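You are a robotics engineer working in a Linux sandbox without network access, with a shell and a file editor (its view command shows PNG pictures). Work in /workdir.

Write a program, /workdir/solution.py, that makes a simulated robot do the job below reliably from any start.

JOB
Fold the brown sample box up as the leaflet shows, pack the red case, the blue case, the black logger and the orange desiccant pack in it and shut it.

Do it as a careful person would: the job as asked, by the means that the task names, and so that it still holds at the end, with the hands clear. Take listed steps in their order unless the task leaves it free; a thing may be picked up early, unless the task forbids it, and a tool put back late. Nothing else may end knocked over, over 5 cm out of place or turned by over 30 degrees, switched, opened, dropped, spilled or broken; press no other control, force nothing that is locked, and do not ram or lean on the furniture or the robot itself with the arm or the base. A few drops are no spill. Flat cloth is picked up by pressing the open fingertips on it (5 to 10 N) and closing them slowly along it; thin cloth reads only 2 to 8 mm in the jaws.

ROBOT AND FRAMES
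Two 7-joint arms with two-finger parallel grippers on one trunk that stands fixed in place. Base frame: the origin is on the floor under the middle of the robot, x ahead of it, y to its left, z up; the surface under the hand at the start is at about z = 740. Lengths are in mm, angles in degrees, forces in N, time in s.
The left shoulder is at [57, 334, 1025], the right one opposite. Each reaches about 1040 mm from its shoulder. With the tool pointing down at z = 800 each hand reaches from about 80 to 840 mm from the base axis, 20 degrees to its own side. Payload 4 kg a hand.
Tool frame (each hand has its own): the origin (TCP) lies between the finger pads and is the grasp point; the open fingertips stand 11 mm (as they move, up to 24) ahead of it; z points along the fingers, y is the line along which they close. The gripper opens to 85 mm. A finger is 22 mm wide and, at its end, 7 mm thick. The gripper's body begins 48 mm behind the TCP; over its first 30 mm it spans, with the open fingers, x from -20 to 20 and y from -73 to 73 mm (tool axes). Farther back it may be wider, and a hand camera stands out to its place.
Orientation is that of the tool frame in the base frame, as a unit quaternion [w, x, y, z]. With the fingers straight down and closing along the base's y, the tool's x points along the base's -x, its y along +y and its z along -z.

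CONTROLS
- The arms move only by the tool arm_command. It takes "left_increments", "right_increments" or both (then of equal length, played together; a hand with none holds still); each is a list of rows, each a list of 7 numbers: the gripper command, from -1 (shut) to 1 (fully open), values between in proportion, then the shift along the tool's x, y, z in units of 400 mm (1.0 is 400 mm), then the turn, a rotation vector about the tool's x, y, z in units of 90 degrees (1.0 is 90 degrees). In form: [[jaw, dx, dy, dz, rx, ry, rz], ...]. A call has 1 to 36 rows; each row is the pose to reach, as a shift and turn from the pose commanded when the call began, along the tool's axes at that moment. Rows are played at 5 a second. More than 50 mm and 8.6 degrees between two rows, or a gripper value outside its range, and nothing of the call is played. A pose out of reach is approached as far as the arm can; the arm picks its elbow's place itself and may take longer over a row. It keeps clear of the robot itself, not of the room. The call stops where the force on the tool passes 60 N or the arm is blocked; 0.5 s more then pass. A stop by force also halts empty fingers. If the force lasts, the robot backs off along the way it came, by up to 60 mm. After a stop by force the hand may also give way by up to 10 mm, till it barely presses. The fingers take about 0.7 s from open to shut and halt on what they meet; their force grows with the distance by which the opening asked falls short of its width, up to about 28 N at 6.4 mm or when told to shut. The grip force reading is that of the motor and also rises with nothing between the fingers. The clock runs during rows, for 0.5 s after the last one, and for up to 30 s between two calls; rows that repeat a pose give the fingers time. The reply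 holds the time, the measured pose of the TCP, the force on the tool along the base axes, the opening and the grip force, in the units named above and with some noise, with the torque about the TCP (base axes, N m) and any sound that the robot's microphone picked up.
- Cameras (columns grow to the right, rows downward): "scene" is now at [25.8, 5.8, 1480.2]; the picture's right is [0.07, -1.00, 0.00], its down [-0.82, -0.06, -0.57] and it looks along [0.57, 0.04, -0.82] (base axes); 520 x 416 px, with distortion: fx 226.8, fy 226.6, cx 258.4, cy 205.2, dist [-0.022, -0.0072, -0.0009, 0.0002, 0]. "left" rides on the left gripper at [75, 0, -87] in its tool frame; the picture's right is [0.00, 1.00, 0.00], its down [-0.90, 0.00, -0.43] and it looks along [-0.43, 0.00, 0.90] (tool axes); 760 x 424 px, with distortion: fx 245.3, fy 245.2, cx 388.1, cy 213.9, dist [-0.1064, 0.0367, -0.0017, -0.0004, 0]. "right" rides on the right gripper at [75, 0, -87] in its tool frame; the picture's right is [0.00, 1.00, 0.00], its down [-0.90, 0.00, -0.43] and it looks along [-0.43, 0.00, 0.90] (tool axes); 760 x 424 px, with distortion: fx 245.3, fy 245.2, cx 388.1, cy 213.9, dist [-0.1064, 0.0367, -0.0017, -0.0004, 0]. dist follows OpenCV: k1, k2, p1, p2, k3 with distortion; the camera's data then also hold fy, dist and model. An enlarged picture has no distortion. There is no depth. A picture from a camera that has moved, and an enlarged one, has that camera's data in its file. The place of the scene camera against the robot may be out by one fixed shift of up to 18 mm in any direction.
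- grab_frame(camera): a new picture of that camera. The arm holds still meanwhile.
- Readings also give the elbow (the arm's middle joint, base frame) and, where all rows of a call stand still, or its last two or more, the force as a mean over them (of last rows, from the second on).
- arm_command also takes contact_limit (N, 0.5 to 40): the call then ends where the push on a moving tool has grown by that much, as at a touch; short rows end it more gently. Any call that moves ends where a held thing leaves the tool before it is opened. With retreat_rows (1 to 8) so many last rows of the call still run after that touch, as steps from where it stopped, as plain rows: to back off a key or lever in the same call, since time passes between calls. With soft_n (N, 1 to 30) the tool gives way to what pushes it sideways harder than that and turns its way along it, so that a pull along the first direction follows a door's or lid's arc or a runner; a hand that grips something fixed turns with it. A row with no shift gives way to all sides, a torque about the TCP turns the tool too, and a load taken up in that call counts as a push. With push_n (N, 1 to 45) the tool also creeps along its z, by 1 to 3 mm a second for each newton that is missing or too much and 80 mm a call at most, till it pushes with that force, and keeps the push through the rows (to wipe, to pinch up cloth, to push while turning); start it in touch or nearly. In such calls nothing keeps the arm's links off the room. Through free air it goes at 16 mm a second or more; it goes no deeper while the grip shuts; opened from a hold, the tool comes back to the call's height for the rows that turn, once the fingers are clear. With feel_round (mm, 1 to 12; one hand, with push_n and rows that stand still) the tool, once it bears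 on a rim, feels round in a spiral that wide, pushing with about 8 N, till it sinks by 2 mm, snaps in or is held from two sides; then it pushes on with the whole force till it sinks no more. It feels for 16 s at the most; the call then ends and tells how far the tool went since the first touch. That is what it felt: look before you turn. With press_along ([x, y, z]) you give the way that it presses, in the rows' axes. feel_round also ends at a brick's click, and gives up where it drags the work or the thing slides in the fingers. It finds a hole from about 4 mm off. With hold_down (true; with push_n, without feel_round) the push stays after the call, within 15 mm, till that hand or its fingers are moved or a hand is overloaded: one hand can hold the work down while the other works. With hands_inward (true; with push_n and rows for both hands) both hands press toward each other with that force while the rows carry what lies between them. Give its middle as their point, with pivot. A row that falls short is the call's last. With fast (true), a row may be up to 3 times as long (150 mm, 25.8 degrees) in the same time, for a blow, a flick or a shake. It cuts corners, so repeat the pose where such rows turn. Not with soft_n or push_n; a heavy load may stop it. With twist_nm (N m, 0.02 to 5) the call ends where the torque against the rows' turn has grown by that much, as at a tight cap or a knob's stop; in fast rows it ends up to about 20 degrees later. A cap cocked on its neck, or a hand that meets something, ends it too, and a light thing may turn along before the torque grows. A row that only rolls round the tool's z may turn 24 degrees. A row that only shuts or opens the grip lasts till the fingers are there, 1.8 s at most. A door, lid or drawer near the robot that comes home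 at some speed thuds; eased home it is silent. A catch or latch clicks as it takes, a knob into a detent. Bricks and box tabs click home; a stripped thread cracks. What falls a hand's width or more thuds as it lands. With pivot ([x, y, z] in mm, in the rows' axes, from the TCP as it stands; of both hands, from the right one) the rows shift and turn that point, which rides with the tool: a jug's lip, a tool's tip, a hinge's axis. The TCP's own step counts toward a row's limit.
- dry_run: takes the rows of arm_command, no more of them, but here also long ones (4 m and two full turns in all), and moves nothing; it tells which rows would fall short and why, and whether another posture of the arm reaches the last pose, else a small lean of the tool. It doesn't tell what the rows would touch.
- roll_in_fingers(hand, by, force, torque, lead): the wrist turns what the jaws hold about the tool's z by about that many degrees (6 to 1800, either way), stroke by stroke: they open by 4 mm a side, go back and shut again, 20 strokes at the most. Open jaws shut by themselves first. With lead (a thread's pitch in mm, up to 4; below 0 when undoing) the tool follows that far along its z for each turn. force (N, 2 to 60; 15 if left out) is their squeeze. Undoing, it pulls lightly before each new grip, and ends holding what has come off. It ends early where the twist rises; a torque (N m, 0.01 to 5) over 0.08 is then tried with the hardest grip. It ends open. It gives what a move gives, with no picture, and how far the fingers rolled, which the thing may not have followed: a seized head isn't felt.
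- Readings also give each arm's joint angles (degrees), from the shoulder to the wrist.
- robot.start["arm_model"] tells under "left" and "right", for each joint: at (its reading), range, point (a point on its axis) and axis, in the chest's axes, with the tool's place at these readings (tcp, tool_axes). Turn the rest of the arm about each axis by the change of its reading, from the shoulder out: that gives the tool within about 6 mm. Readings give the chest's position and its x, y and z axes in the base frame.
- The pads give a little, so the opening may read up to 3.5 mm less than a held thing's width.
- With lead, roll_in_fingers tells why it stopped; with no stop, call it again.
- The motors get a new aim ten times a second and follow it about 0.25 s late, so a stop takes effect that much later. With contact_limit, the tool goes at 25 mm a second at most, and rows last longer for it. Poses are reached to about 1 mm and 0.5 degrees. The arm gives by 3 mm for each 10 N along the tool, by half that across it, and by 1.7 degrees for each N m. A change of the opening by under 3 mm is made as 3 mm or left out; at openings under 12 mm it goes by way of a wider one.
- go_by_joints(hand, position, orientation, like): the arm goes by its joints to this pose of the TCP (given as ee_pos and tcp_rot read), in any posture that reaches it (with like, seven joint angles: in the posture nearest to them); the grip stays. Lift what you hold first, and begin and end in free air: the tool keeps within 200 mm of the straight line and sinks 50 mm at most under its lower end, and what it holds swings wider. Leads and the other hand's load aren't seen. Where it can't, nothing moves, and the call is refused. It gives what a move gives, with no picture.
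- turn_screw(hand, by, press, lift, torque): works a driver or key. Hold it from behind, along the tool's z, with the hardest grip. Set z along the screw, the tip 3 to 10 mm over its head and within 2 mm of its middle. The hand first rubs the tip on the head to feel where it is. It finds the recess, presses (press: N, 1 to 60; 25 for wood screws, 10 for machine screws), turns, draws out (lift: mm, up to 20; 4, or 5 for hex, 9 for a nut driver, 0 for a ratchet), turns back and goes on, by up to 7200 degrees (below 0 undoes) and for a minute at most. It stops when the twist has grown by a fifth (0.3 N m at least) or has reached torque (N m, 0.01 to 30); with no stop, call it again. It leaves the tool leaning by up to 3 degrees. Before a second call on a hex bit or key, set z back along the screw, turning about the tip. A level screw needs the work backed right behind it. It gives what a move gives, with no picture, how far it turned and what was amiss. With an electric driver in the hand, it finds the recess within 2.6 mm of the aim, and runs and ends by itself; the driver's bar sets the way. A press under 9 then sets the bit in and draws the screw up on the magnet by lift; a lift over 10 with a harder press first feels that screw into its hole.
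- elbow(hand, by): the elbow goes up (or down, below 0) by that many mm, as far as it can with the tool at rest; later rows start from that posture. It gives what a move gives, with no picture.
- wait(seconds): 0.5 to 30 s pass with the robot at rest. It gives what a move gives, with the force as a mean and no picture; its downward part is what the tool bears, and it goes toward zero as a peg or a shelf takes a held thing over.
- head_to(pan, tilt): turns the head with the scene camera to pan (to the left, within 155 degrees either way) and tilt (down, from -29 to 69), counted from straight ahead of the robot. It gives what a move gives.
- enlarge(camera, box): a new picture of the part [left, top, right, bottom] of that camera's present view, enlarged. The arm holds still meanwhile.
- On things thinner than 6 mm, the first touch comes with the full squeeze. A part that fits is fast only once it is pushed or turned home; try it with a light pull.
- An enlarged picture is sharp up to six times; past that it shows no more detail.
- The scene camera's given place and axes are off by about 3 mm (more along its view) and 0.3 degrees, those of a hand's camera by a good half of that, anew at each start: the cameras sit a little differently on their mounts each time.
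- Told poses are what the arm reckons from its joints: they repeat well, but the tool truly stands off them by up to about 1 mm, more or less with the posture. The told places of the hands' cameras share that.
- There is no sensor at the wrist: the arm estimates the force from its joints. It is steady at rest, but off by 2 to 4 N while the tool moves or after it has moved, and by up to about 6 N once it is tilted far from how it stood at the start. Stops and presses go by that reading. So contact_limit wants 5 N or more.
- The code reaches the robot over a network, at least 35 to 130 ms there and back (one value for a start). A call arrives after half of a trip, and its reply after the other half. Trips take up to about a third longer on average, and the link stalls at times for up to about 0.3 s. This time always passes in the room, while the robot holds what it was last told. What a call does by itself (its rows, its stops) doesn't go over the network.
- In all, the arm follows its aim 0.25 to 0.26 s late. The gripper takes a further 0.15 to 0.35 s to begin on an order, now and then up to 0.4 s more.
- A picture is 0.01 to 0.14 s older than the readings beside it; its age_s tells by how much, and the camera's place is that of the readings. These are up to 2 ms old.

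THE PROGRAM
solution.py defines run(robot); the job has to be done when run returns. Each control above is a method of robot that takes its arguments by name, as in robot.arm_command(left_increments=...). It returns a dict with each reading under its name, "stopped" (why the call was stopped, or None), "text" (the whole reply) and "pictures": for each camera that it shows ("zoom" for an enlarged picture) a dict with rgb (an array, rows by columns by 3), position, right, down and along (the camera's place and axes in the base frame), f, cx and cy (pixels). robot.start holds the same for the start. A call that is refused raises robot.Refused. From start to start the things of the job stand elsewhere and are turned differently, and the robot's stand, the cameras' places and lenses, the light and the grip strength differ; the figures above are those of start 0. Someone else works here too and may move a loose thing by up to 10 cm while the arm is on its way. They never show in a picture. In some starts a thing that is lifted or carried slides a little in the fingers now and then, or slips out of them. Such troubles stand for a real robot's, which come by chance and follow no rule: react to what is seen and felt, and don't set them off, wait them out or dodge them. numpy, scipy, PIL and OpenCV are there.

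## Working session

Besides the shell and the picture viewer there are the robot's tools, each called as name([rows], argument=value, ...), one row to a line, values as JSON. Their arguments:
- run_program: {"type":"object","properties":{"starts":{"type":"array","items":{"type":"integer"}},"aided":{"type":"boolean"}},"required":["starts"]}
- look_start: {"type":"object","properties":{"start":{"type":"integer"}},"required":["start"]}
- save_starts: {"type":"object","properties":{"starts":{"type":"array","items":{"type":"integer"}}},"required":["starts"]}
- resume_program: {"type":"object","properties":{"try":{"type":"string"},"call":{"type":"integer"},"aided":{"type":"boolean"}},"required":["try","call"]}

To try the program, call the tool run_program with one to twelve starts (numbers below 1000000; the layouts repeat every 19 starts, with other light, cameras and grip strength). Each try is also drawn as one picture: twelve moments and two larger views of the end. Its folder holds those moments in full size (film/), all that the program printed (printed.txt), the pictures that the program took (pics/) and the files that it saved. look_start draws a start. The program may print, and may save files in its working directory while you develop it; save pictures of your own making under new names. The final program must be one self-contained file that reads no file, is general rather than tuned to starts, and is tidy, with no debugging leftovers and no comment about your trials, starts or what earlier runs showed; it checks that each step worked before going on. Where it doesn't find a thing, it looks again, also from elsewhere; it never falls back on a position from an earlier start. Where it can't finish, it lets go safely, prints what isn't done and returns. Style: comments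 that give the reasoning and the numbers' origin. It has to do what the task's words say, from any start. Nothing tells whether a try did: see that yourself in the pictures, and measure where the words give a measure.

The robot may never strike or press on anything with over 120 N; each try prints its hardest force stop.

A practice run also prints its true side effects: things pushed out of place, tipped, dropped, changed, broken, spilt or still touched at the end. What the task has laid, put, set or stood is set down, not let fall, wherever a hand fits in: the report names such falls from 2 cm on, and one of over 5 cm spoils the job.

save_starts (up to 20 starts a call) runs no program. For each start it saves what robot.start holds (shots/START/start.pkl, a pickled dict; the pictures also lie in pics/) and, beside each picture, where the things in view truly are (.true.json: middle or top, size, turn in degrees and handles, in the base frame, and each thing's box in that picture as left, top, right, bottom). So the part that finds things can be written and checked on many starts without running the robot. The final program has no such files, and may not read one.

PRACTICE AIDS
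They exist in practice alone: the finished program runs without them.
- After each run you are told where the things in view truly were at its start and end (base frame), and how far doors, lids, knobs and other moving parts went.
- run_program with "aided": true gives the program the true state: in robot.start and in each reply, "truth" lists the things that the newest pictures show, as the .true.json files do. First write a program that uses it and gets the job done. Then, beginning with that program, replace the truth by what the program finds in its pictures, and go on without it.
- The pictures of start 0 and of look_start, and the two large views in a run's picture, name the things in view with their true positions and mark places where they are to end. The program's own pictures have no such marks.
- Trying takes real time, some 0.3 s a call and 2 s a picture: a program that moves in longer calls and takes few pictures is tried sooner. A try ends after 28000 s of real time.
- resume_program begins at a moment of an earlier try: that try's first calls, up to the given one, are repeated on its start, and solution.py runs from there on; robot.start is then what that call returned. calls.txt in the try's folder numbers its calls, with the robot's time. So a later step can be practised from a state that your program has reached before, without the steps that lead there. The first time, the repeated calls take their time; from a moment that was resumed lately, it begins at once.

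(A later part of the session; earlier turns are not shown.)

```bash
cd /workdir; ls; wc -l src/*.py; grep -n "FAULT" runs/091_start1929/log.txt
```

```text
__pycache__
cr.py
cr2.py
drop.txt
ed.py
exp.py
feas.py
fin.py
final_071.py
final_079.py
final_086.py
final_087.py
fl.sh
lg.sh
lib.py
lib_v1.py
mapt.py
mk.py
mk.sh
mkf.sh
out.sh
pics
px.py
rect.py
runs
sh2.py
sh3.py
sheet.py
shots
sol_064.py
solution.py
src
src_046
src_054
src_057
src_064
src_071
src_079
src_086
src_087
st.sh
start0
steps.py
steps_v1.py
t1.py
t10.py
t11.py
t12.py
t13.py
t14.py
t15.py
t16.py
t17.py
t18.py
t19.py
t2.py
t20.py
t21.py
t3.py
t4.py
t5.py
t6.py
t7.py
t8.py
t9.py
tab.py
top.py
v
x1.py
x2.py
x3.py
  161 src/a_geometry.py
  219 src/b_vision.py
  115 src/c_goods.py
  167 src/d_motion.py
  139 src/dev.py
  289 src/e_bench.py
  472 src/f_fold.py
  252 src/g_pack.py
   26 src/h_run.py
 1840 total
107:FAULT 136 1 1 ['rise', 'go', 'fold']
166:FAULT 207 3 7 ['take', 'pull_front_up', 'raise_front']
```

```bash
cd /workdir; cat src/d_motion.py src/e_bench.py
```

```text
# ---------------------------------------------------------------- the arms
SHOULDER = {hand: np.array([58, 334 * SIDE[hand], 1025]) for hand in HANDS}
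TIP = 24.0          # shut fingertips stand this far ahead of the TCP
WRIST = 334.0       # and this far ahead of the wrist's middle
# Spins run upward from here, so that a swing never meets the end of joint 7.
LEAST_SPIN = {'left': -50, 'right': -320}


def lean(along_u, along_v, spin):
    """Tool axes: fingers down, spun about the vertical, then the wrist leant over.

    At spin 0 the jaws close along v and the camera is on the robot's side.
    """
    tilt = np.hypot(along_u, along_v)
    over = turn((-along_v, along_u, 0), tilt) if tilt > 1e-9 else np.eye(3)
    return over @ turn((0, 0, 1), spin) @ np.diag([-1., 1, -1])


def lean_of(hand, axes):
    """The inverse of lean()."""
    up = -axes[:, 2]
    over = up[:2] / (norm(up[:2]) + 1e-12) * np.degrees(np.arccos(np.clip(up[2], -1, 1)))
    upright = lean(*over, 0).T @ axes
    spin = -np.degrees(np.arctan2(upright[1, 0], upright[0, 0]))
    return np.r_[over, (spin - LEAST_SPIN[hand]) % 360 + LEAST_SPIN[hand]]


def swing(hand, start, end):
    """Poses from one to another that spin the way round which the wrist allows."""
    a, b = lean_of(hand, start[:3, :3]), lean_of(hand, end[:3, :3])
    shares = np.linspace(0, 1, int(np.abs(b - a).max() / 30) + 2)[1:]
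    return [frame(start[:3, 3] + (end - start)[:3, 3] * s, lean(*(a + (b - a) * s))) for s in shares]


def tip_ahead(opening):
    """How far the fingertips stand ahead of the TCP; they swing on 57.5 mm links."""
    return TIP - 57.5 * (.995 - np.sqrt(1 - ((opening / 2 - 5.8) / 57.5) ** 2))


def raised(pose, height):
    """The pose, lifted if need be to this height of the TCP over the table."""
    return frame((*pose[:2, 3], max(pose[2, 3], TABLE_Z + height)), pose[:3, :3])


class Arms:
    """Plays paths of TCP poses, given in the base frame."""

    def __init__(self, robot):
        self.robot, self.state = robot, robot.start
        self.aim = {hand: self.pose(hand) for hand in HANDS}
        self.jaws = {hand: self.opening(hand) for hand in HANDS}

    def call(self, control, **arguments):
        try:
            reply = getattr(self.robot, control)(**arguments)
        except self.robot.Refused as refusal:
            raise Failed(f'{control} was refused: {refusal}') from None
        if 'left_ee_pos' in reply:
            self.state = reply
        return reply

    def pose(self, hand):
        w, x, y, z = self.state[hand + '_tcp_rot']
        return frame(self.state[hand + '_ee_pos'], Rotation.from_quat([x, y, z, w]).as_matrix())

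    def opening(self, hand):
        return self.state[hand + '_opening']

    def force(self, hand):
        return np.array(self.state[hand + '_wrist_force'])

    def wait(self, seconds):
        self.call('wait', seconds=seconds)

    def rows(self, hand, path, step):
        """The path cut into rows of at most `step` mm and 8 degrees."""
        rows = []
        for a, b in zip([self.aim[hand]] + path, path):
            twist = Rotation.from_matrix(a[:3, :3].T @ b[:3, :3]).as_rotvec()
            n = int(np.ceil(max(norm((b - a)[:3, 3]) / step, np.degrees(norm(twist)) / 8, 1) - 1e-6))
            rows += [frame(a[:3, 3] + (b - a)[:3, 3] * s, a[:3, :3] @ cv2.Rodrigues(twist * s)[0])
                     for s in np.linspace(0, 1, n + 1)[1:]]
        return rows

    def increments(self, hand, rows):
        """As many of the rows as one call takes, in the form that it takes them."""
        grip = float(np.clip(self.jaws[hand] / 42.5 - 1, -1, 1))
        increments = []
        for row in rows[:36]:
            change = inv(self.aim[hand]) @ row
            twist = Rotation.from_matrix(change[:3, :3]).as_rotvec(degrees=True)
            if norm(twist) > 165:        # beyond half a turn a rotation vector flips
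                break
            increments.append([grip, *(change[:3, 3] / 400).tolist(), *(twist / 90).tolist()])
        return increments

    def play(self, rows, **options):
        """One call, with rows for one hand or both.  Tells why it stopped, or None."""
        increments = {hand: self.increments(hand, rows[hand]) for hand in rows}
        reply = self.call('arm_command', **{hand + '_increments': increments[hand] for hand in rows}, **options)
        for hand in rows:
            self.aim[hand] = rows[hand][len(increments[hand]) - 1]
            if f'{hand} hand out of reach' in reply['text']:
                self.aim[hand] = self.pose(hand)
                reply['stopped'] = reply['stopped'] or 'out of reach'
            elif "on the row's line" in reply['text']:        # a touch; these are all made straight down
                self.aim[hand] = frame((0, 0, (self.pose(hand) - self.aim[hand])[2, 3])) @ self.aim[hand]
        if 'commanded pose is now the measured' in reply['text']:
            # This takes the push off a hand that stood still, too: it is given back at once.
            idle = {hand: [self.aim[hand]] * 2 for hand in HANDS
                    if hand not in rows and norm((self.aim[hand] - self.pose(hand))[:3, 3]) > 3}
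            self.aim = {hand: self.pose(hand) for hand in HANDS}
            if idle and 'passed its limit' not in str(reply['stopped']):
                self.play(idle)
        return reply['stopped']

    def move(self, hand, path, step=45, jaws=None, **options):
        """Moves one hand along a path.  With a contact_limit, tells whether it met something."""
        path = [path] if isinstance(path, np.ndarray) else list(path)
        if jaws is not None:
            self.jaws[hand] = jaws
        while path:
            path = self.rows(hand, path, step)
            n = len(self.increments(hand, path))
            played, path = path[:n], path[n:]
            stopped = self.play({hand: played}, **options)
            gaps = [norm((row - self.aim[hand])[:3, 3]) for row in played]
            if stopped and 'left the tool' in stopped:
                # Card coming free of the fingers also ends a call; go on from the nearest row.
                path = played[int(np.argmin(gaps)):] + path
            elif stopped and 'contact_limit' in options:
                return True
            elif stopped:
                raise Failed(f'the {hand} hand was stopped: {stopped}')
            elif not path and gaps[-1] > 12:
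                raise Failed(f'the {hand} hand cannot reach its aim')
        return False

    def settle(self, hand):
        """In free air, makes up for the arm's sag and for the rounding of the readings."""
        aim = self.aim[hand]
        for _ in range(2):       # a stretched arm is still creeping when it is first read
            miss = (self.pose(hand) - aim)[:3, 3]
            if 1.2 < norm(miss) < 15 and norm(self.force(hand)) < 6:
                self.aim[hand] = frame(miss) @ aim
                self.move(hand, aim)

    def grip(self, hand, jaws):
        self.move(hand, [self.aim[hand]] * 3, jaws=jaws)

    def rise(self, hand, height):
        """Straight up, to at least this height of the TCP over the table."""
        clear = raised(self.aim[hand], max(height, self.pose(hand)[2, 3] - TABLE_Z))
        try:
            if clear[2, 3] > self.aim[hand][2, 3] + 1:
                self.move(hand, clear)
        except Failed:
            if self.pose(hand)[2, 3] < TABLE_Z + 100:       # above the walls, a stretched arm may fall short
                raise

    def by_joints(self, hand, pose, like):
        x, y, z, w = Rotation.from_matrix(pose[:3, :3]).as_quat().tolist()
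        self.call('go_by_joints', hand=hand, position=pose[:3, 3].tolist(),
                  orientation=[w, x, y, z], like=like)
        self.aim[hand] = self.pose(hand)


# ---------------------------------------------------------------- work at the table
# With their hands here, the arms hide nothing of the work from the scene camera.
CLEAR = {'left': (400, 340, 1050), 'right': (360, -500, 1050)}


class Bench:
    """The robot at its table: looking for the box, moving about it, holding and sliding it."""

    def __init__(self, robot):
        self.arms = Arms(robot)
        self.box = Box()
        self.cameras = {'scene': Camera(12, .3), 'left': Camera(1.7, .17), 'right': Camera(1.7, .17)}
        self.overview = None        # the scene camera's whole picture
        self.room = None            # for each cell of GRID, mm to the nearest obstacle
        self.table_edge = None      # x of the table's near edge
        self.work = None            # what the box was last slid into place for
        self.holder = None          # (hand, v) of the fingertip that pins the box down
        self.idle_force = None      # what that hand read just before it touched
        self.softness = None        # and how far it gave way, in mm for each N

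    # Poses and readings in the box frame.

    def tip(self, point, axes, at=(0, 0, TIP)):
        """The TCP pose that puts the tool's point `at` on `point`."""
        return self.box.frame() @ frame(point, axes) @ frame(-np.array(at, float))

    def tip_now(self, hand, at=(0, 0, TIP)):
        return carry(inv(self.box.frame()) @ self.arms.pose(hand), at)

    def force(self, hand):
        return self.arms.force(hand) @ self.box.frame()[:3, :3]

    def touch(self, point, normal, axes):
        """The pose in which the rim of the shut fingertips meets a surface at `point`."""
        normal = np.array(normal, float)
        return self.tip(point + normal * (np.abs(normal @ axes[:, :2]) @ (10, 6)), axes)

    # Looking.

    def view(self, camera):
        return View(self.arms.call('grab_frame', camera=camera)['pictures'][camera], self.cameras[camera])

    def zoom(self, points, margin):
        """An enlarged scene picture of these points."""
        pixels, depth = self.overview.project(points)
        margin = margin * self.overview.focal[0] / depth.mean()
        size = self.overview.shape[::-1]
        low = np.clip(pixels.min(0) - margin, 0, np.subtract(size, 40))
        high = np.clip(pixels.max(0) + margin, low + 40, size)
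        reply = self.arms.call('enlarge', camera='scene', box=[int(v) for v in (*low, *high)])
        return View(reply['pictures']['zoom'], self.cameras['scene'])

    def zoom_box(self):
        return self.zoom(np.concatenate(list(self.box.solids().values())), 45)

    def look(self, hands=HANDS, **expected):
        """Measures the box's place, and the creases named (name=expected angle) afresh."""
        box = self.box
        expected = {name.replace('_', ' '): angle for name, angle in expected.items()}
        box.values.update(expected)
        before = dict(box.values)
        views = [self.zoom_box()] + [self.view(hand) for hand in hands]
        for lost in range(3):
            if lost:
                # Someone has moved the box, or the arms hide it: search the whole table.
                if lost == 2:
                    self.clear_view()
                    views = views[:1]
                box.values.update(before)
                search_box(self.view('scene'), box, range(-45, 46, 5) if lost == 1 else range(-180, 180, 5))
                views[0] = self.zoom_box()
            if read_box(views, box, expected):
                return
        raise Failed('the box cannot be made out')

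    def clear_view(self):
        """The joint angles put the elbows up and leave joint 7 room for every later spin."""
        self.let_go()
        self.arms.by_joints('left', frame(CLEAR['left'], lean(0, 0, 270)), [0, 5, 0, 100, 0, 75, -90])
        self.arms.by_joints('right', frame(CLEAR['right'], lean(0, 0, -270)), [-30, 5, 0, 100, 0, 75, -60])

    def survey(self):
        """Finds the blank, learns the cameras' errors from it and maps the free table."""
        self.clear_view()
        box = self.box
        for pan in (-8, -30, 15):
            self.arms.call('head_to', pan=pan, tilt=60)
            self.overview = self.view('scene')
            box['x'], box['y'] = 460, -120
            if search_box(self.overview, box, range(-180, 180, 5)) > 90000:     # the blank has 125000 mm2
                break
        else:
            raise Failed('the blank is not to be seen')
        for _ in range(3):
            if self.calibrate():
                break
            self.clear_view()
            self.overview = self.view('scene')
            search_box(self.overview, box, range(-45, 46, 5))
        else:
            raise Failed("the blank's outline does not fit the pictures")
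        self.map_table()

    def calibrate(self):
        """Each hand pictures its end of the blank twice, half a turn apart, so its errors cancel."""
        views = [self.zoom_box()]
        middle = carry(self.box.frame(), (0, -65, 0))
        for spin in (90, 270):
            for hand in HANDS:
                place = (max(middle[0], 420), middle[1] + SIDE[hand] * 160, TABLE_Z + 250)
                self.go(hand, frame(place, lean(0, SIDE[hand] * 8, SIDE[hand] * spin)), 0)
            views += [self.view(hand) for hand in HANDS]
        return fit_box(views, self.box, cameras=self.cameras.values(), reach=30)

    def map_table(self):
        """Distances to the leaflet, the goods' board and all else that is neither table nor blank."""
        view = self.overview
        table, card, model = (from_above(view, kind) > .5 for kind in
                              (view.table, view.card, view.paint(self.box.solids().values())))
        parts = cv2.connectedComponents(cv2.dilate(np.uint8(card | model), np.ones((3, 3))))[1]
        blank = np.isin(parts, parts[model])
        # The edge is the sharpest rise in the share of green: the floor below may look green in parts.
        ahead = (GRID[..., 1] > -420) & (GRID[..., 1] < 20) & ~blank
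        share = 1 - (ahead & ~table).sum(1) / (ahead.sum(1) + 1)
        edge = 5 + int(np.argmax(np.convolve(share[:90], [1] * 4 + [-1] * 4, 'valid')))
        self.table_edge = GRID[edge, 0, 0]
        free = np.uint8(table | blank)
        free[:edge + 3] = 1
        free = cv2.morphologyEx(free, cv2.MORPH_CLOSE, np.ones((3, 3)))
        # Glare bleaches the table, but unlike a thing such a patch has no darker parts.
        parts = cv2.connectedComponents(1 - free)[1]
        dark = from_above(view, view.rgb[..., 1]) < 190
        free[(np.bincount(parts.flat, dark.flat) < .03 * np.bincount(parts.flat))[parts]] = 1
        self.room = cv2.distanceTransform(free, cv2.DIST_L2, 5) * CELL

    def room_at(self, x, y):
        row, col = (np.clip(np.int32(np.round((c - start) / CELL)), 0, n - 1)
                    for c, start, n in zip((x, y), GRID[0, 0], GRID.shape))
        return self.room[row, col]

    # Moving about.

    def go(self, hand, pose, jaws=None, height=110, via=None):
        """Up, across and down to a pose; `via` is a v along which to pass the other hand."""
        self.arms.rise(hand, height)
        ends = [self.arms.aim[hand], raised(pose, height)]
        if via is not None:
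            across = self.box.frame()[:3, 1]
            ends = [frame(m[:3, 3] + across * (via - carry(inv(self.box.frame()), m[:3, 3])[1]), m[:3, :3])
                    for m in ends]
        self.arms.move(hand, [ends[0], *swing(hand, *ends), raised(pose, height), pose], jaws=jaws)
        if norm(self.arms.force(hand)) > 14:
            raise Failed(f'the {hand} hand has met something')
        self.arms.settle(hand)

    def park(self, hand, v=230, height=130):
        """Out of the other hand's way, with the camera on the box."""
        self.go(hand, self.tip((0, SIDE[hand] * v, 190), lean(0, SIDE[hand] * 35, SIDE[hand] * 270)),
                height=height)

    def press(self, hand, pose, newtons):
        """From 15 mm above `pose`, down until the hand presses that hard (the arm gives 1 to 3 N/mm)."""
        self.arms.move(hand, frame((0, 0, 15)) @ pose)
        self.idle_force = self.force(hand)
        depth = newtons / 3 - 5
        for _ in range(5):
            self.arms.move(hand, frame((0, 0, -depth)) @ pose, 6)
            felt = (self.force(hand) - self.idle_force)[2]
            self.softness = np.clip((self.arms.pose(hand) - self.arms.aim[hand])[2, 3] / max(felt, 3), .25, 1)
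            if felt > newtons - 3:
                return
            depth += np.clip((newtons - felt) * self.softness, 2, 16)
        raise Failed('the fingertip finds nothing to press on')

    def hold(self, hand, v, tilt=20, height=110):
        """Pins the card at (0, v) with one fingertip, leaning away from the other hand.

        Under 27 N, the friction of table and pad together outlasts the other hand's 14 N push.
        """
        axes = lean(0, SIDE[hand] * tilt, SIDE[hand] * 270)
        if self.holder and self.holder[0] == OTHER[hand]:
            self.park(OTHER[hand])
            self.holder = None
        for _ in range(4):
            if self.holder == (hand, v) and norm(self.tip_now(hand)[:2] - (0, v)) < 14:
                return
            self.holder = None
            self.go(hand, self.tip((0, v, 70), axes), 0, height)
            self.look([hand])
            if norm(self.tip_now(hand)[:2] - (0, v)) < 14:
                self.press(hand, self.tip((0, v, 0), axes), 27)
                self.holder = hand, v
                self.look([hand])
        raise Failed('the box will not stay under the finger')

    def brace(self, against):
        """The holding finger leans 5 N into the push to come, so that it does not give way."""
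        hand = self.holder[0]
        for _ in range(3):
            miss = np.r_[5 * np.array(against), -27] + self.force(hand) - self.idle_force
            if np.abs(miss).max() < 2.5:
                break
            shift = self.box.frame()[:3, :3] @ (miss * self.softness * (1, 1, .7)).clip(-10, 10)
            self.arms.move(hand, frame(shift) @ self.arms.aim[hand], 4)

    def let_go(self):
        for hand in HANDS:
            if self.arms.opening(hand) > self.arms.jaws[hand] + 1.5:        # it holds something
                self.arms.grip(hand, min(85, self.arms.opening(hand) + 12))
            self.arms.rise(hand, 230)
        self.holder = None

    def awkwardness(self, work, x, y, yaw=0):
        """How ill a place of the box suits some work; 0 is easy, and up to about 3 will do.

        The arms work well with the wrist 285 to 700 mm from the shoulder and 160 mm or more
        ahead of the trunk; the spots that the work sweeps need free table; and the base must
        lie on the table with 15 mm to spare.  A panel is easiest to lift with 30 mm of table beyond it.
        """
        def over(excess, unit):
            return (np.maximum(excess, 0) / unit) ** 2

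        hand_poses, spots, panel_end = work
        axes = turn((0, 0, 1), yaw)
        cost = over(self.table_edge + 107 - x, 4) + over(420 - x, 50) + over(abs(wrap(yaw)) - 2, 2)
        cost = cost + 1.5 * (x + panel_end < self.table_edge + 30)
        for hand, point, tilt in hand_poses:
            wrist = axes @ (point - WRIST * lean(*tilt, 0)[:, 2]) + (0, 0, TABLE_Z)
            dx, dy, dz = wrist - SHOULDER[hand]
            span = np.sqrt((x + dx) ** 2 + (y + dy) ** 2 + dz ** 2)
            cost = cost + over(285 - span, 10) + over(span - 700, 6)
            cost = cost + over(160 - x - wrist[0], 6) * (np.abs(y + wrist[1]) < 334)
        for u, v in spots:
            room = self.room_at(*(np.add(at, step) for at, step in zip((x, y), axes @ (u, v, 0))))
            cost = cost + over(14 - room, 5) + 30 * (room == 0)
        return cost

    def best_place(self, work):
        x, y = np.meshgrid(np.arange(300., 540, 4), np.arange(-330., -70, 4))
        cost = self.awkwardness(work, x, y)
        # Smoothing keeps the choice off the brink, as a slide ends some mm from its aim.
        best = np.argmin(cv2.blur(cost, (5, 5)) + np.hypot(x - self.box['x'], y - self.box['y']) / 100)
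        return x.flat[best], y.flat[best], cost.flat[best]

    def slide(self, work):
        """Slides the box to where the work is easiest, under one fingertip of each hand.

        A pad grips the card little better than the card does the table.  So the fingers stand
        as far apart as they can, to have leverage, and go a fifth farther than the box should.
        """
        box, self.work = self.box, work
        x, y, least = self.best_place(work)
        places = {'left': (0, 158 if box['front wall'] < 15 else 30, 0), 'right': (0, -300, 0)}
        axes = {hand: lean(0, SIDE[hand] * 18, SIDE[hand] * 270) for hand in HANDS}

        def finger(hand, at, z=0):
            return frame(carry(at, places[hand]) + (0, 0, z), axes[hand]) @ frame((0, 0, -TIP))

        for slack in (1, 1, 1.5, 2, 3, 5, 8):
            start = np.array([box['x'], box['y'], wrap(box['yaw'])])
            if self.awkwardness(work, *start) < least + slack:
                return
            if self.holder:
                self.arms.rise(self.holder[0], 110)
                self.holder = None
            for hand in reversed(HANDS):
                self.go(hand, finger(hand, box.frame(), 70), 0)
            self.look()
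            if any(norm(self.tip_now(hand)[:2] - places[hand][:2]) > 14 for hand in HANDS):
                continue
            for hand in HANDS:
                self.press(hand, finger(hand, box.frame()), 12)
            start = np.array([box['x'], box['y'], wrap(box['yaw'])])
            way = (x, y, 0) - start
            depths = {hand: (self.arms.aim[hand] - finger(hand, box.frame()))[2, 3] for hand in HANDS}
            route = np.linspace(start, start + way * 1.2, min(36, int(norm(way * (1, 1, 4)) / 6) + 3))
            self.arms.play({hand: [finger(hand, flat_frame(*p), depths[hand]) for p in route]
                            for hand in HANDS})
            # The arms have given way by some mm under the drag: make that up.
            lag = {hand: (self.arms.aim[hand] - self.arms.pose(hand))[:2, 3] for hand in HANDS}
            self.arms.play({hand: [frame((*lag[hand].clip(-6, 6), 0)) @ self.arms.aim[hand]] * 2
                            for hand in HANDS})
            box['x'], box['y'], box['yaw'] = x, y, 0
            for hand in HANDS:
                self.arms.rise(hand, 130)
            self.look()
        raise Failed('the box cannot be slid into reach')
```

```bash
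cd /workdir; sed -n 160,215p runs/091_start1929/log.txt | cut -c1-260
```

```text
198 crack:1032<pull_front_up:1205 L[  0.6 170.5   3.4] e[0.5 8.8 0.4] F[-2.1 14.8  9.9] w24/0 hF[-2. -3. 28.] | fbe=90 ffe=86 fs=83 nbe=85 nfe=87 ns=86
199 crack:1042<pull_front_up:1205 L[  1.5 145.9  43.8] e[1.4 6.2 5.5] F[-1.1 14.3 14.9] w23/0 hF[-2. -5. 28.] | fbe=90 ffe=86 fs=83 iw=53 nbe=85 nfe=87 ns=86 wt=8
201 crack:1047<pull_front_up:1205 L[  0.5 186.1  49.8] e[ 0.4 -0.5  0.3] F[ 0.2 -0.2 -0.5] w22/0 hF[-2. -4. 29.] | fbe=89 ffe=86 fs=83 iw=29 nbe=85 nfe=87 ns=86
204 LOOK measure:1129<pull_front_up:1206 0.4s at [ 426.  -179.5   -1.4] ERR[-0.  -0.5 -0.4] n257 r0.37 iw=27/29 ns=87/86 nfe=84/87 nbe=84/85 fs=84/83 ffe=84/86 fbe=95/89
205 take:990<pull_front_up:1209 L[ -0.2 178.8  16.2] e[-0.3 -0.3 -0.2] F[2.  0.5 2.9] w40/0 hF[-2. -4. 29.] | fbe=89 ffe=86 fs=83 iw=29 nbe=85 nfe=87 ns=86
207 PLAY L[430.7  -3.9 776.8] e[ 0.4  0.1 -0.1] F[-0.2  1.1  1.4] R[ 424.6 -228.8  768.6] e[ 0.1 -0.2  0.6] F[-0.3  1.3  2.4] [ 426. -179.   -1.]
FAULT 207 3 7 ['take', 'pull_front_up', 'raise_front']
207 take:991<pull_front_up:1209 L[  0.3 163.7  16. ] e[ 0.4  0.1 -0.1] F[-0.2  1.1  1.4] w40/0 hF[-0.  1.  2.] | fbe=89 ffe=86 fs=83 iw=29 nbe=85 nfe=87 ns=86
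PRINT 207 folding the front wall: the left hand was stopped: FAKE
208 let_go:873<let_go:1629 L[  0.3 163.6 208.9] e[ 0.3 -0.1 -0.2] F[0.8 0.5 0.1] w40/0 hF[-0.  1.  3.] | fbe=89 ffe=86 fs=83 nbe=85 nfe=87 ns=86
209 let_go:873<let_go:1629 R[ -0.4 -35.3 210.8] e[-0.4 -0.3  0.2] F[-0.3 -1.9  0.1] w0/40 | fbe=89 ffe=86 fs=83 iw=29 nbe=85 nfe=87 ns=86
210 go:814<park:821 R[  -0.  -230.5  189.8] e[-0.1 -0.6 -0.3] F[-1.4  2.   0.6] w0/40 | ffe=86 iw=29 nfe=87
212 go:814<park:821 L[ -0.6 228.9 189.9] e[-0.5 -1.1 -0.1] F[0.3 0.4 2.3] w40/0 | ffe=86 iw=29
213 settle:642<go:817 L[  0.7 230.1 190. ] e[0.7 0.  0. ] F[0.6 0.4 1.8] w40/0 | ffe=86 iw=29
216 LOOK recover:1124<rec:1823 0.5s at [ 426.  -179.5   -1.2] ERR[ 0.  -0.5 -0.2] n422 r0.41 iw=27/29 ns=89 nfe=84 nbe=84 fs=84 ffe=84/86 fbe=94
217 go:814<hold:851 R[ -0.3 -35.2  69.4] e[-0.3 -0.2 -0.6] F[-0.7  1.   2. ] w0/40 | fbe=89 ffe=86 fs=83 nbe=85 nfe=87 ns=86
219 LOOK hold:852<pull_front_up:1200 0.2s at [ 425.8 -179.6   -1.4] ERR[-0.2 -0.6 -0.4] n250 r0.32 iw=26 ns=91/86 nfe=84/87 nbe=84/85 fs=84/83 ffe=84/86 fbe=94/89
220 press:826<hold:854 R[ -0.4 -34.9  14.7] e[-0.2  0.1 -0.3] F[0.4 0.6 1.1] w0/40 | fbe=89 ffe=86 fs=83 nbe=85 nfe=87 ns=86
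221 press:830<hold:854 R[  0.  -34.8   8.7] e[-0.1 -0.  12.5] F[-3.5 -3.  34.6] w0/40 | fbe=89 ffe=86 fs=83 nbe=85 nfe=87 ns=86
223 LOOK hold:856<pull_front_up:1200 0.2s at [ 425.9 -179.3   -1.4] ERR[-0.1 -0.3 -0.4] n214 r0.33 iw=27 ns=92/86 nfe=84/87 nbe=84/85 fs=84/83 ffe=84/86 fbe=94/89
224 brace:867<pull_front_up:1201 R[ -0.  -35.    8.6] e[ 1.3 -0.5 10.8] F[-1.6 -2.1 30.2] w0/40 | fbe=89 ffe=86 fs=83 nbe=85 nfe=87 ns=86
225 take:990<pull_front_up:1209 L[  1.  179.5  16.3] e[ 0.9  0.4 -0.1] F[0.4 1.1 1.6] w40/0 hF[-1. -2. 30.] | fbe=89 ffe=86 fs=83 iw=29 nbe=85 nfe=87 ns=86
226 take:991<pull_front_up:1209 L[  0.4 150.2  22.4] e[0.3 1.6 0.1] F[0.6 2.5 1.5] w40/0 hF[-2. -2. 30.] | fbe=89 ffe=86 fs=83 iw=31 nbe=85 nfe=87 ns=86 wt=2
227 take:992<pull_front_up:1209 L[  1.2 146.3  21.9] e[ 1.1 -1.1  1.3] F[ 2.7 -3.5  3. ] w3/0 hF[-1. -2. 30.] | fbe=89 ffe=86 fs=83 fw=3 iw=49 nbe=85 nfe=87 ns=86 wt=7
   ! 228 ['left hand out of reach, approached as far as the arm can: row 27 (row 27: joint 7 at its end (1 is at the shoulder); short by 4.0 mm and 1.0 degrees)']
228 pull_front_up:1210<until:1106 L[ 0.6 95.8 76.8] e[0. 0. 0.] F[ 1.8  3.  -4.4] w3/0 hF[-1. -0. 30.] | fbe=89 ffe=87 fs=83 fw=77 iw=11 nbe=85 nfe=88 ns=86 wt=-2
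PRINT 228 folding the front wall: the left hand was stopped: out of reach
229 let_go:872<let_go:1629 L[ 0.2 95.3 77.3] e[-0.4 -0.5  0.5] F[1.1 1.  1.6] w15/0 hF[-2. -1. 29.] | fbe=89 ffe=86 fs=83 fw=65 iw=32 nbe=85 nfe=87 ns=86 wt=2
   ! 230 ['left hand out of reach, approached as far as the arm can: row 1 (row 1: joint 6, 7 at its end (1 is at the shoulder); short by 12.0 mm and 1.0 degrees)']
230 let_go:873<let_go:1629 L[  0.3  95.2 108.2] e[0. 0. 0.] F[-0.7  1.2  0.7] w15/0 hF[-2. -0. 29.] | fbe=89 ffe=86 fs=83 fw=35 iw=29 nbe=85 nfe=87 ns=86
231 let_go:873<let_go:1629 R[ -1.2 -35.6 210.2] e[ 0.1 -0.8 -0.4] F[-1.7  1.   0.3] w0/15 | fbe=89 ffe=86 fs=83 fw=35 iw=29 nbe=85 nfe=87 ns=86
232 go:814<park:821 R[  -0.2 -230.2  189.3] e[-0.3 -0.3 -0.8] F[-0.5  1.1  1.6] w0/15 | fbe=89 ffe=86 fs=83 fw=35 iw=29 nfe=87 ns=86
   ! 233 ['left hand out of reach, approached as far as the arm can: row 2 (row 2: joint 6, 7 at its end (1 is at the shoulder); short by 11.0 mm and 0.0 degrees)']
233 go:808<park:821 L[ -0.3  96.8 161.6] e[0. 0. 0.] F[ 1.2  0.3 -0.1] w15/0 | ffe=86 fs=83 fw=35 iw=29 nfe=87 ns=86
   ! 234 ['left hand out of reach, approached as far as the arm can: row 2 (row 2: joint 6, 7 at its end (1 is at the shoulder); short by 3.0 mm and 7.0 degrees)']
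234 go:814<park:821 L[ -0.1  97.6 161.6] e[0. 0. 0.] F[ 1.1 -0.2  0.3] w15/0 | ffe=86 fs=83 fw=35 iw=29 nfe=87 ns=86
PRINT 234 Could not raise the front wall: the left hand was stopped: out of reach.
   ! 235 ['left hand out of reach, approached as far as the arm can: row 1 (row 1: joint 6, 7 at its end (1 is at the shoulder); short by 23.0 mm and 0.0 degrees)']
235 let_go:873<let_go:1629 L[ -1.1  99.5 183.8] e[0. 0. 0.] F[0.4 0.4 1.4] w15/0 | ffe=86 fs=83 fw=35 iw=29 nfe=87 ns=86
236 let_go:873<let_go:1629 R[  -1.5 -230.   210.1] e[-1.6  0.  -0.2] F[-0.6 -1.   0.7] w0/15 | ffe=86 fs=83 fw=35 iw=29 nfe=87 ns=86
237 go:814<park:821 R[  -0.7 -230.3  189.4] e[-0.7 -0.4 -0.7] F[-1.8  1.4  2.7] w0/15 | ffe=86 fs=83 fw=35 iw=29 nfe=87 ns=86
238 go:808<park:821 L[ -1.  102.3 205.6] e[ 0.1  2.8 -0.5] F[-0.4  0.1  2.9] w15/0 | ffe=86 fw=35 iw=29 nfe=87 ns=86
   ! 239 ['left hand out of reach, approached as far as the arm can: row 2 (row 2: joint 6, 7 at its end (1 is at the shoulder); short by 2.0 mm and 7.0 degrees)']
239 go:814<park:821 L[ -1.1 102.2 205.6] e[0. 0. 0.] F[-0.5  0.2  2.9] w15/0 | ffe=86 fw=35 iw=29 nfe=87 ns=86
PRINT 239 Could not raise the front wall: the left hand was stopped: out of reach.
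239 DONE at [ 425.9 -179.3   -1.4] ERR[-0.1 -0.3 -0.4] n214 r0.33 fw=1/35* iw=27/29 ns=92/86 nfe=84/87 nbe=84/85 fs=84/83 ffe=84/86 fbe=94/89
FAILED gave up
PRINT 239 FAILED 9 raise the front wall gave up 239
```

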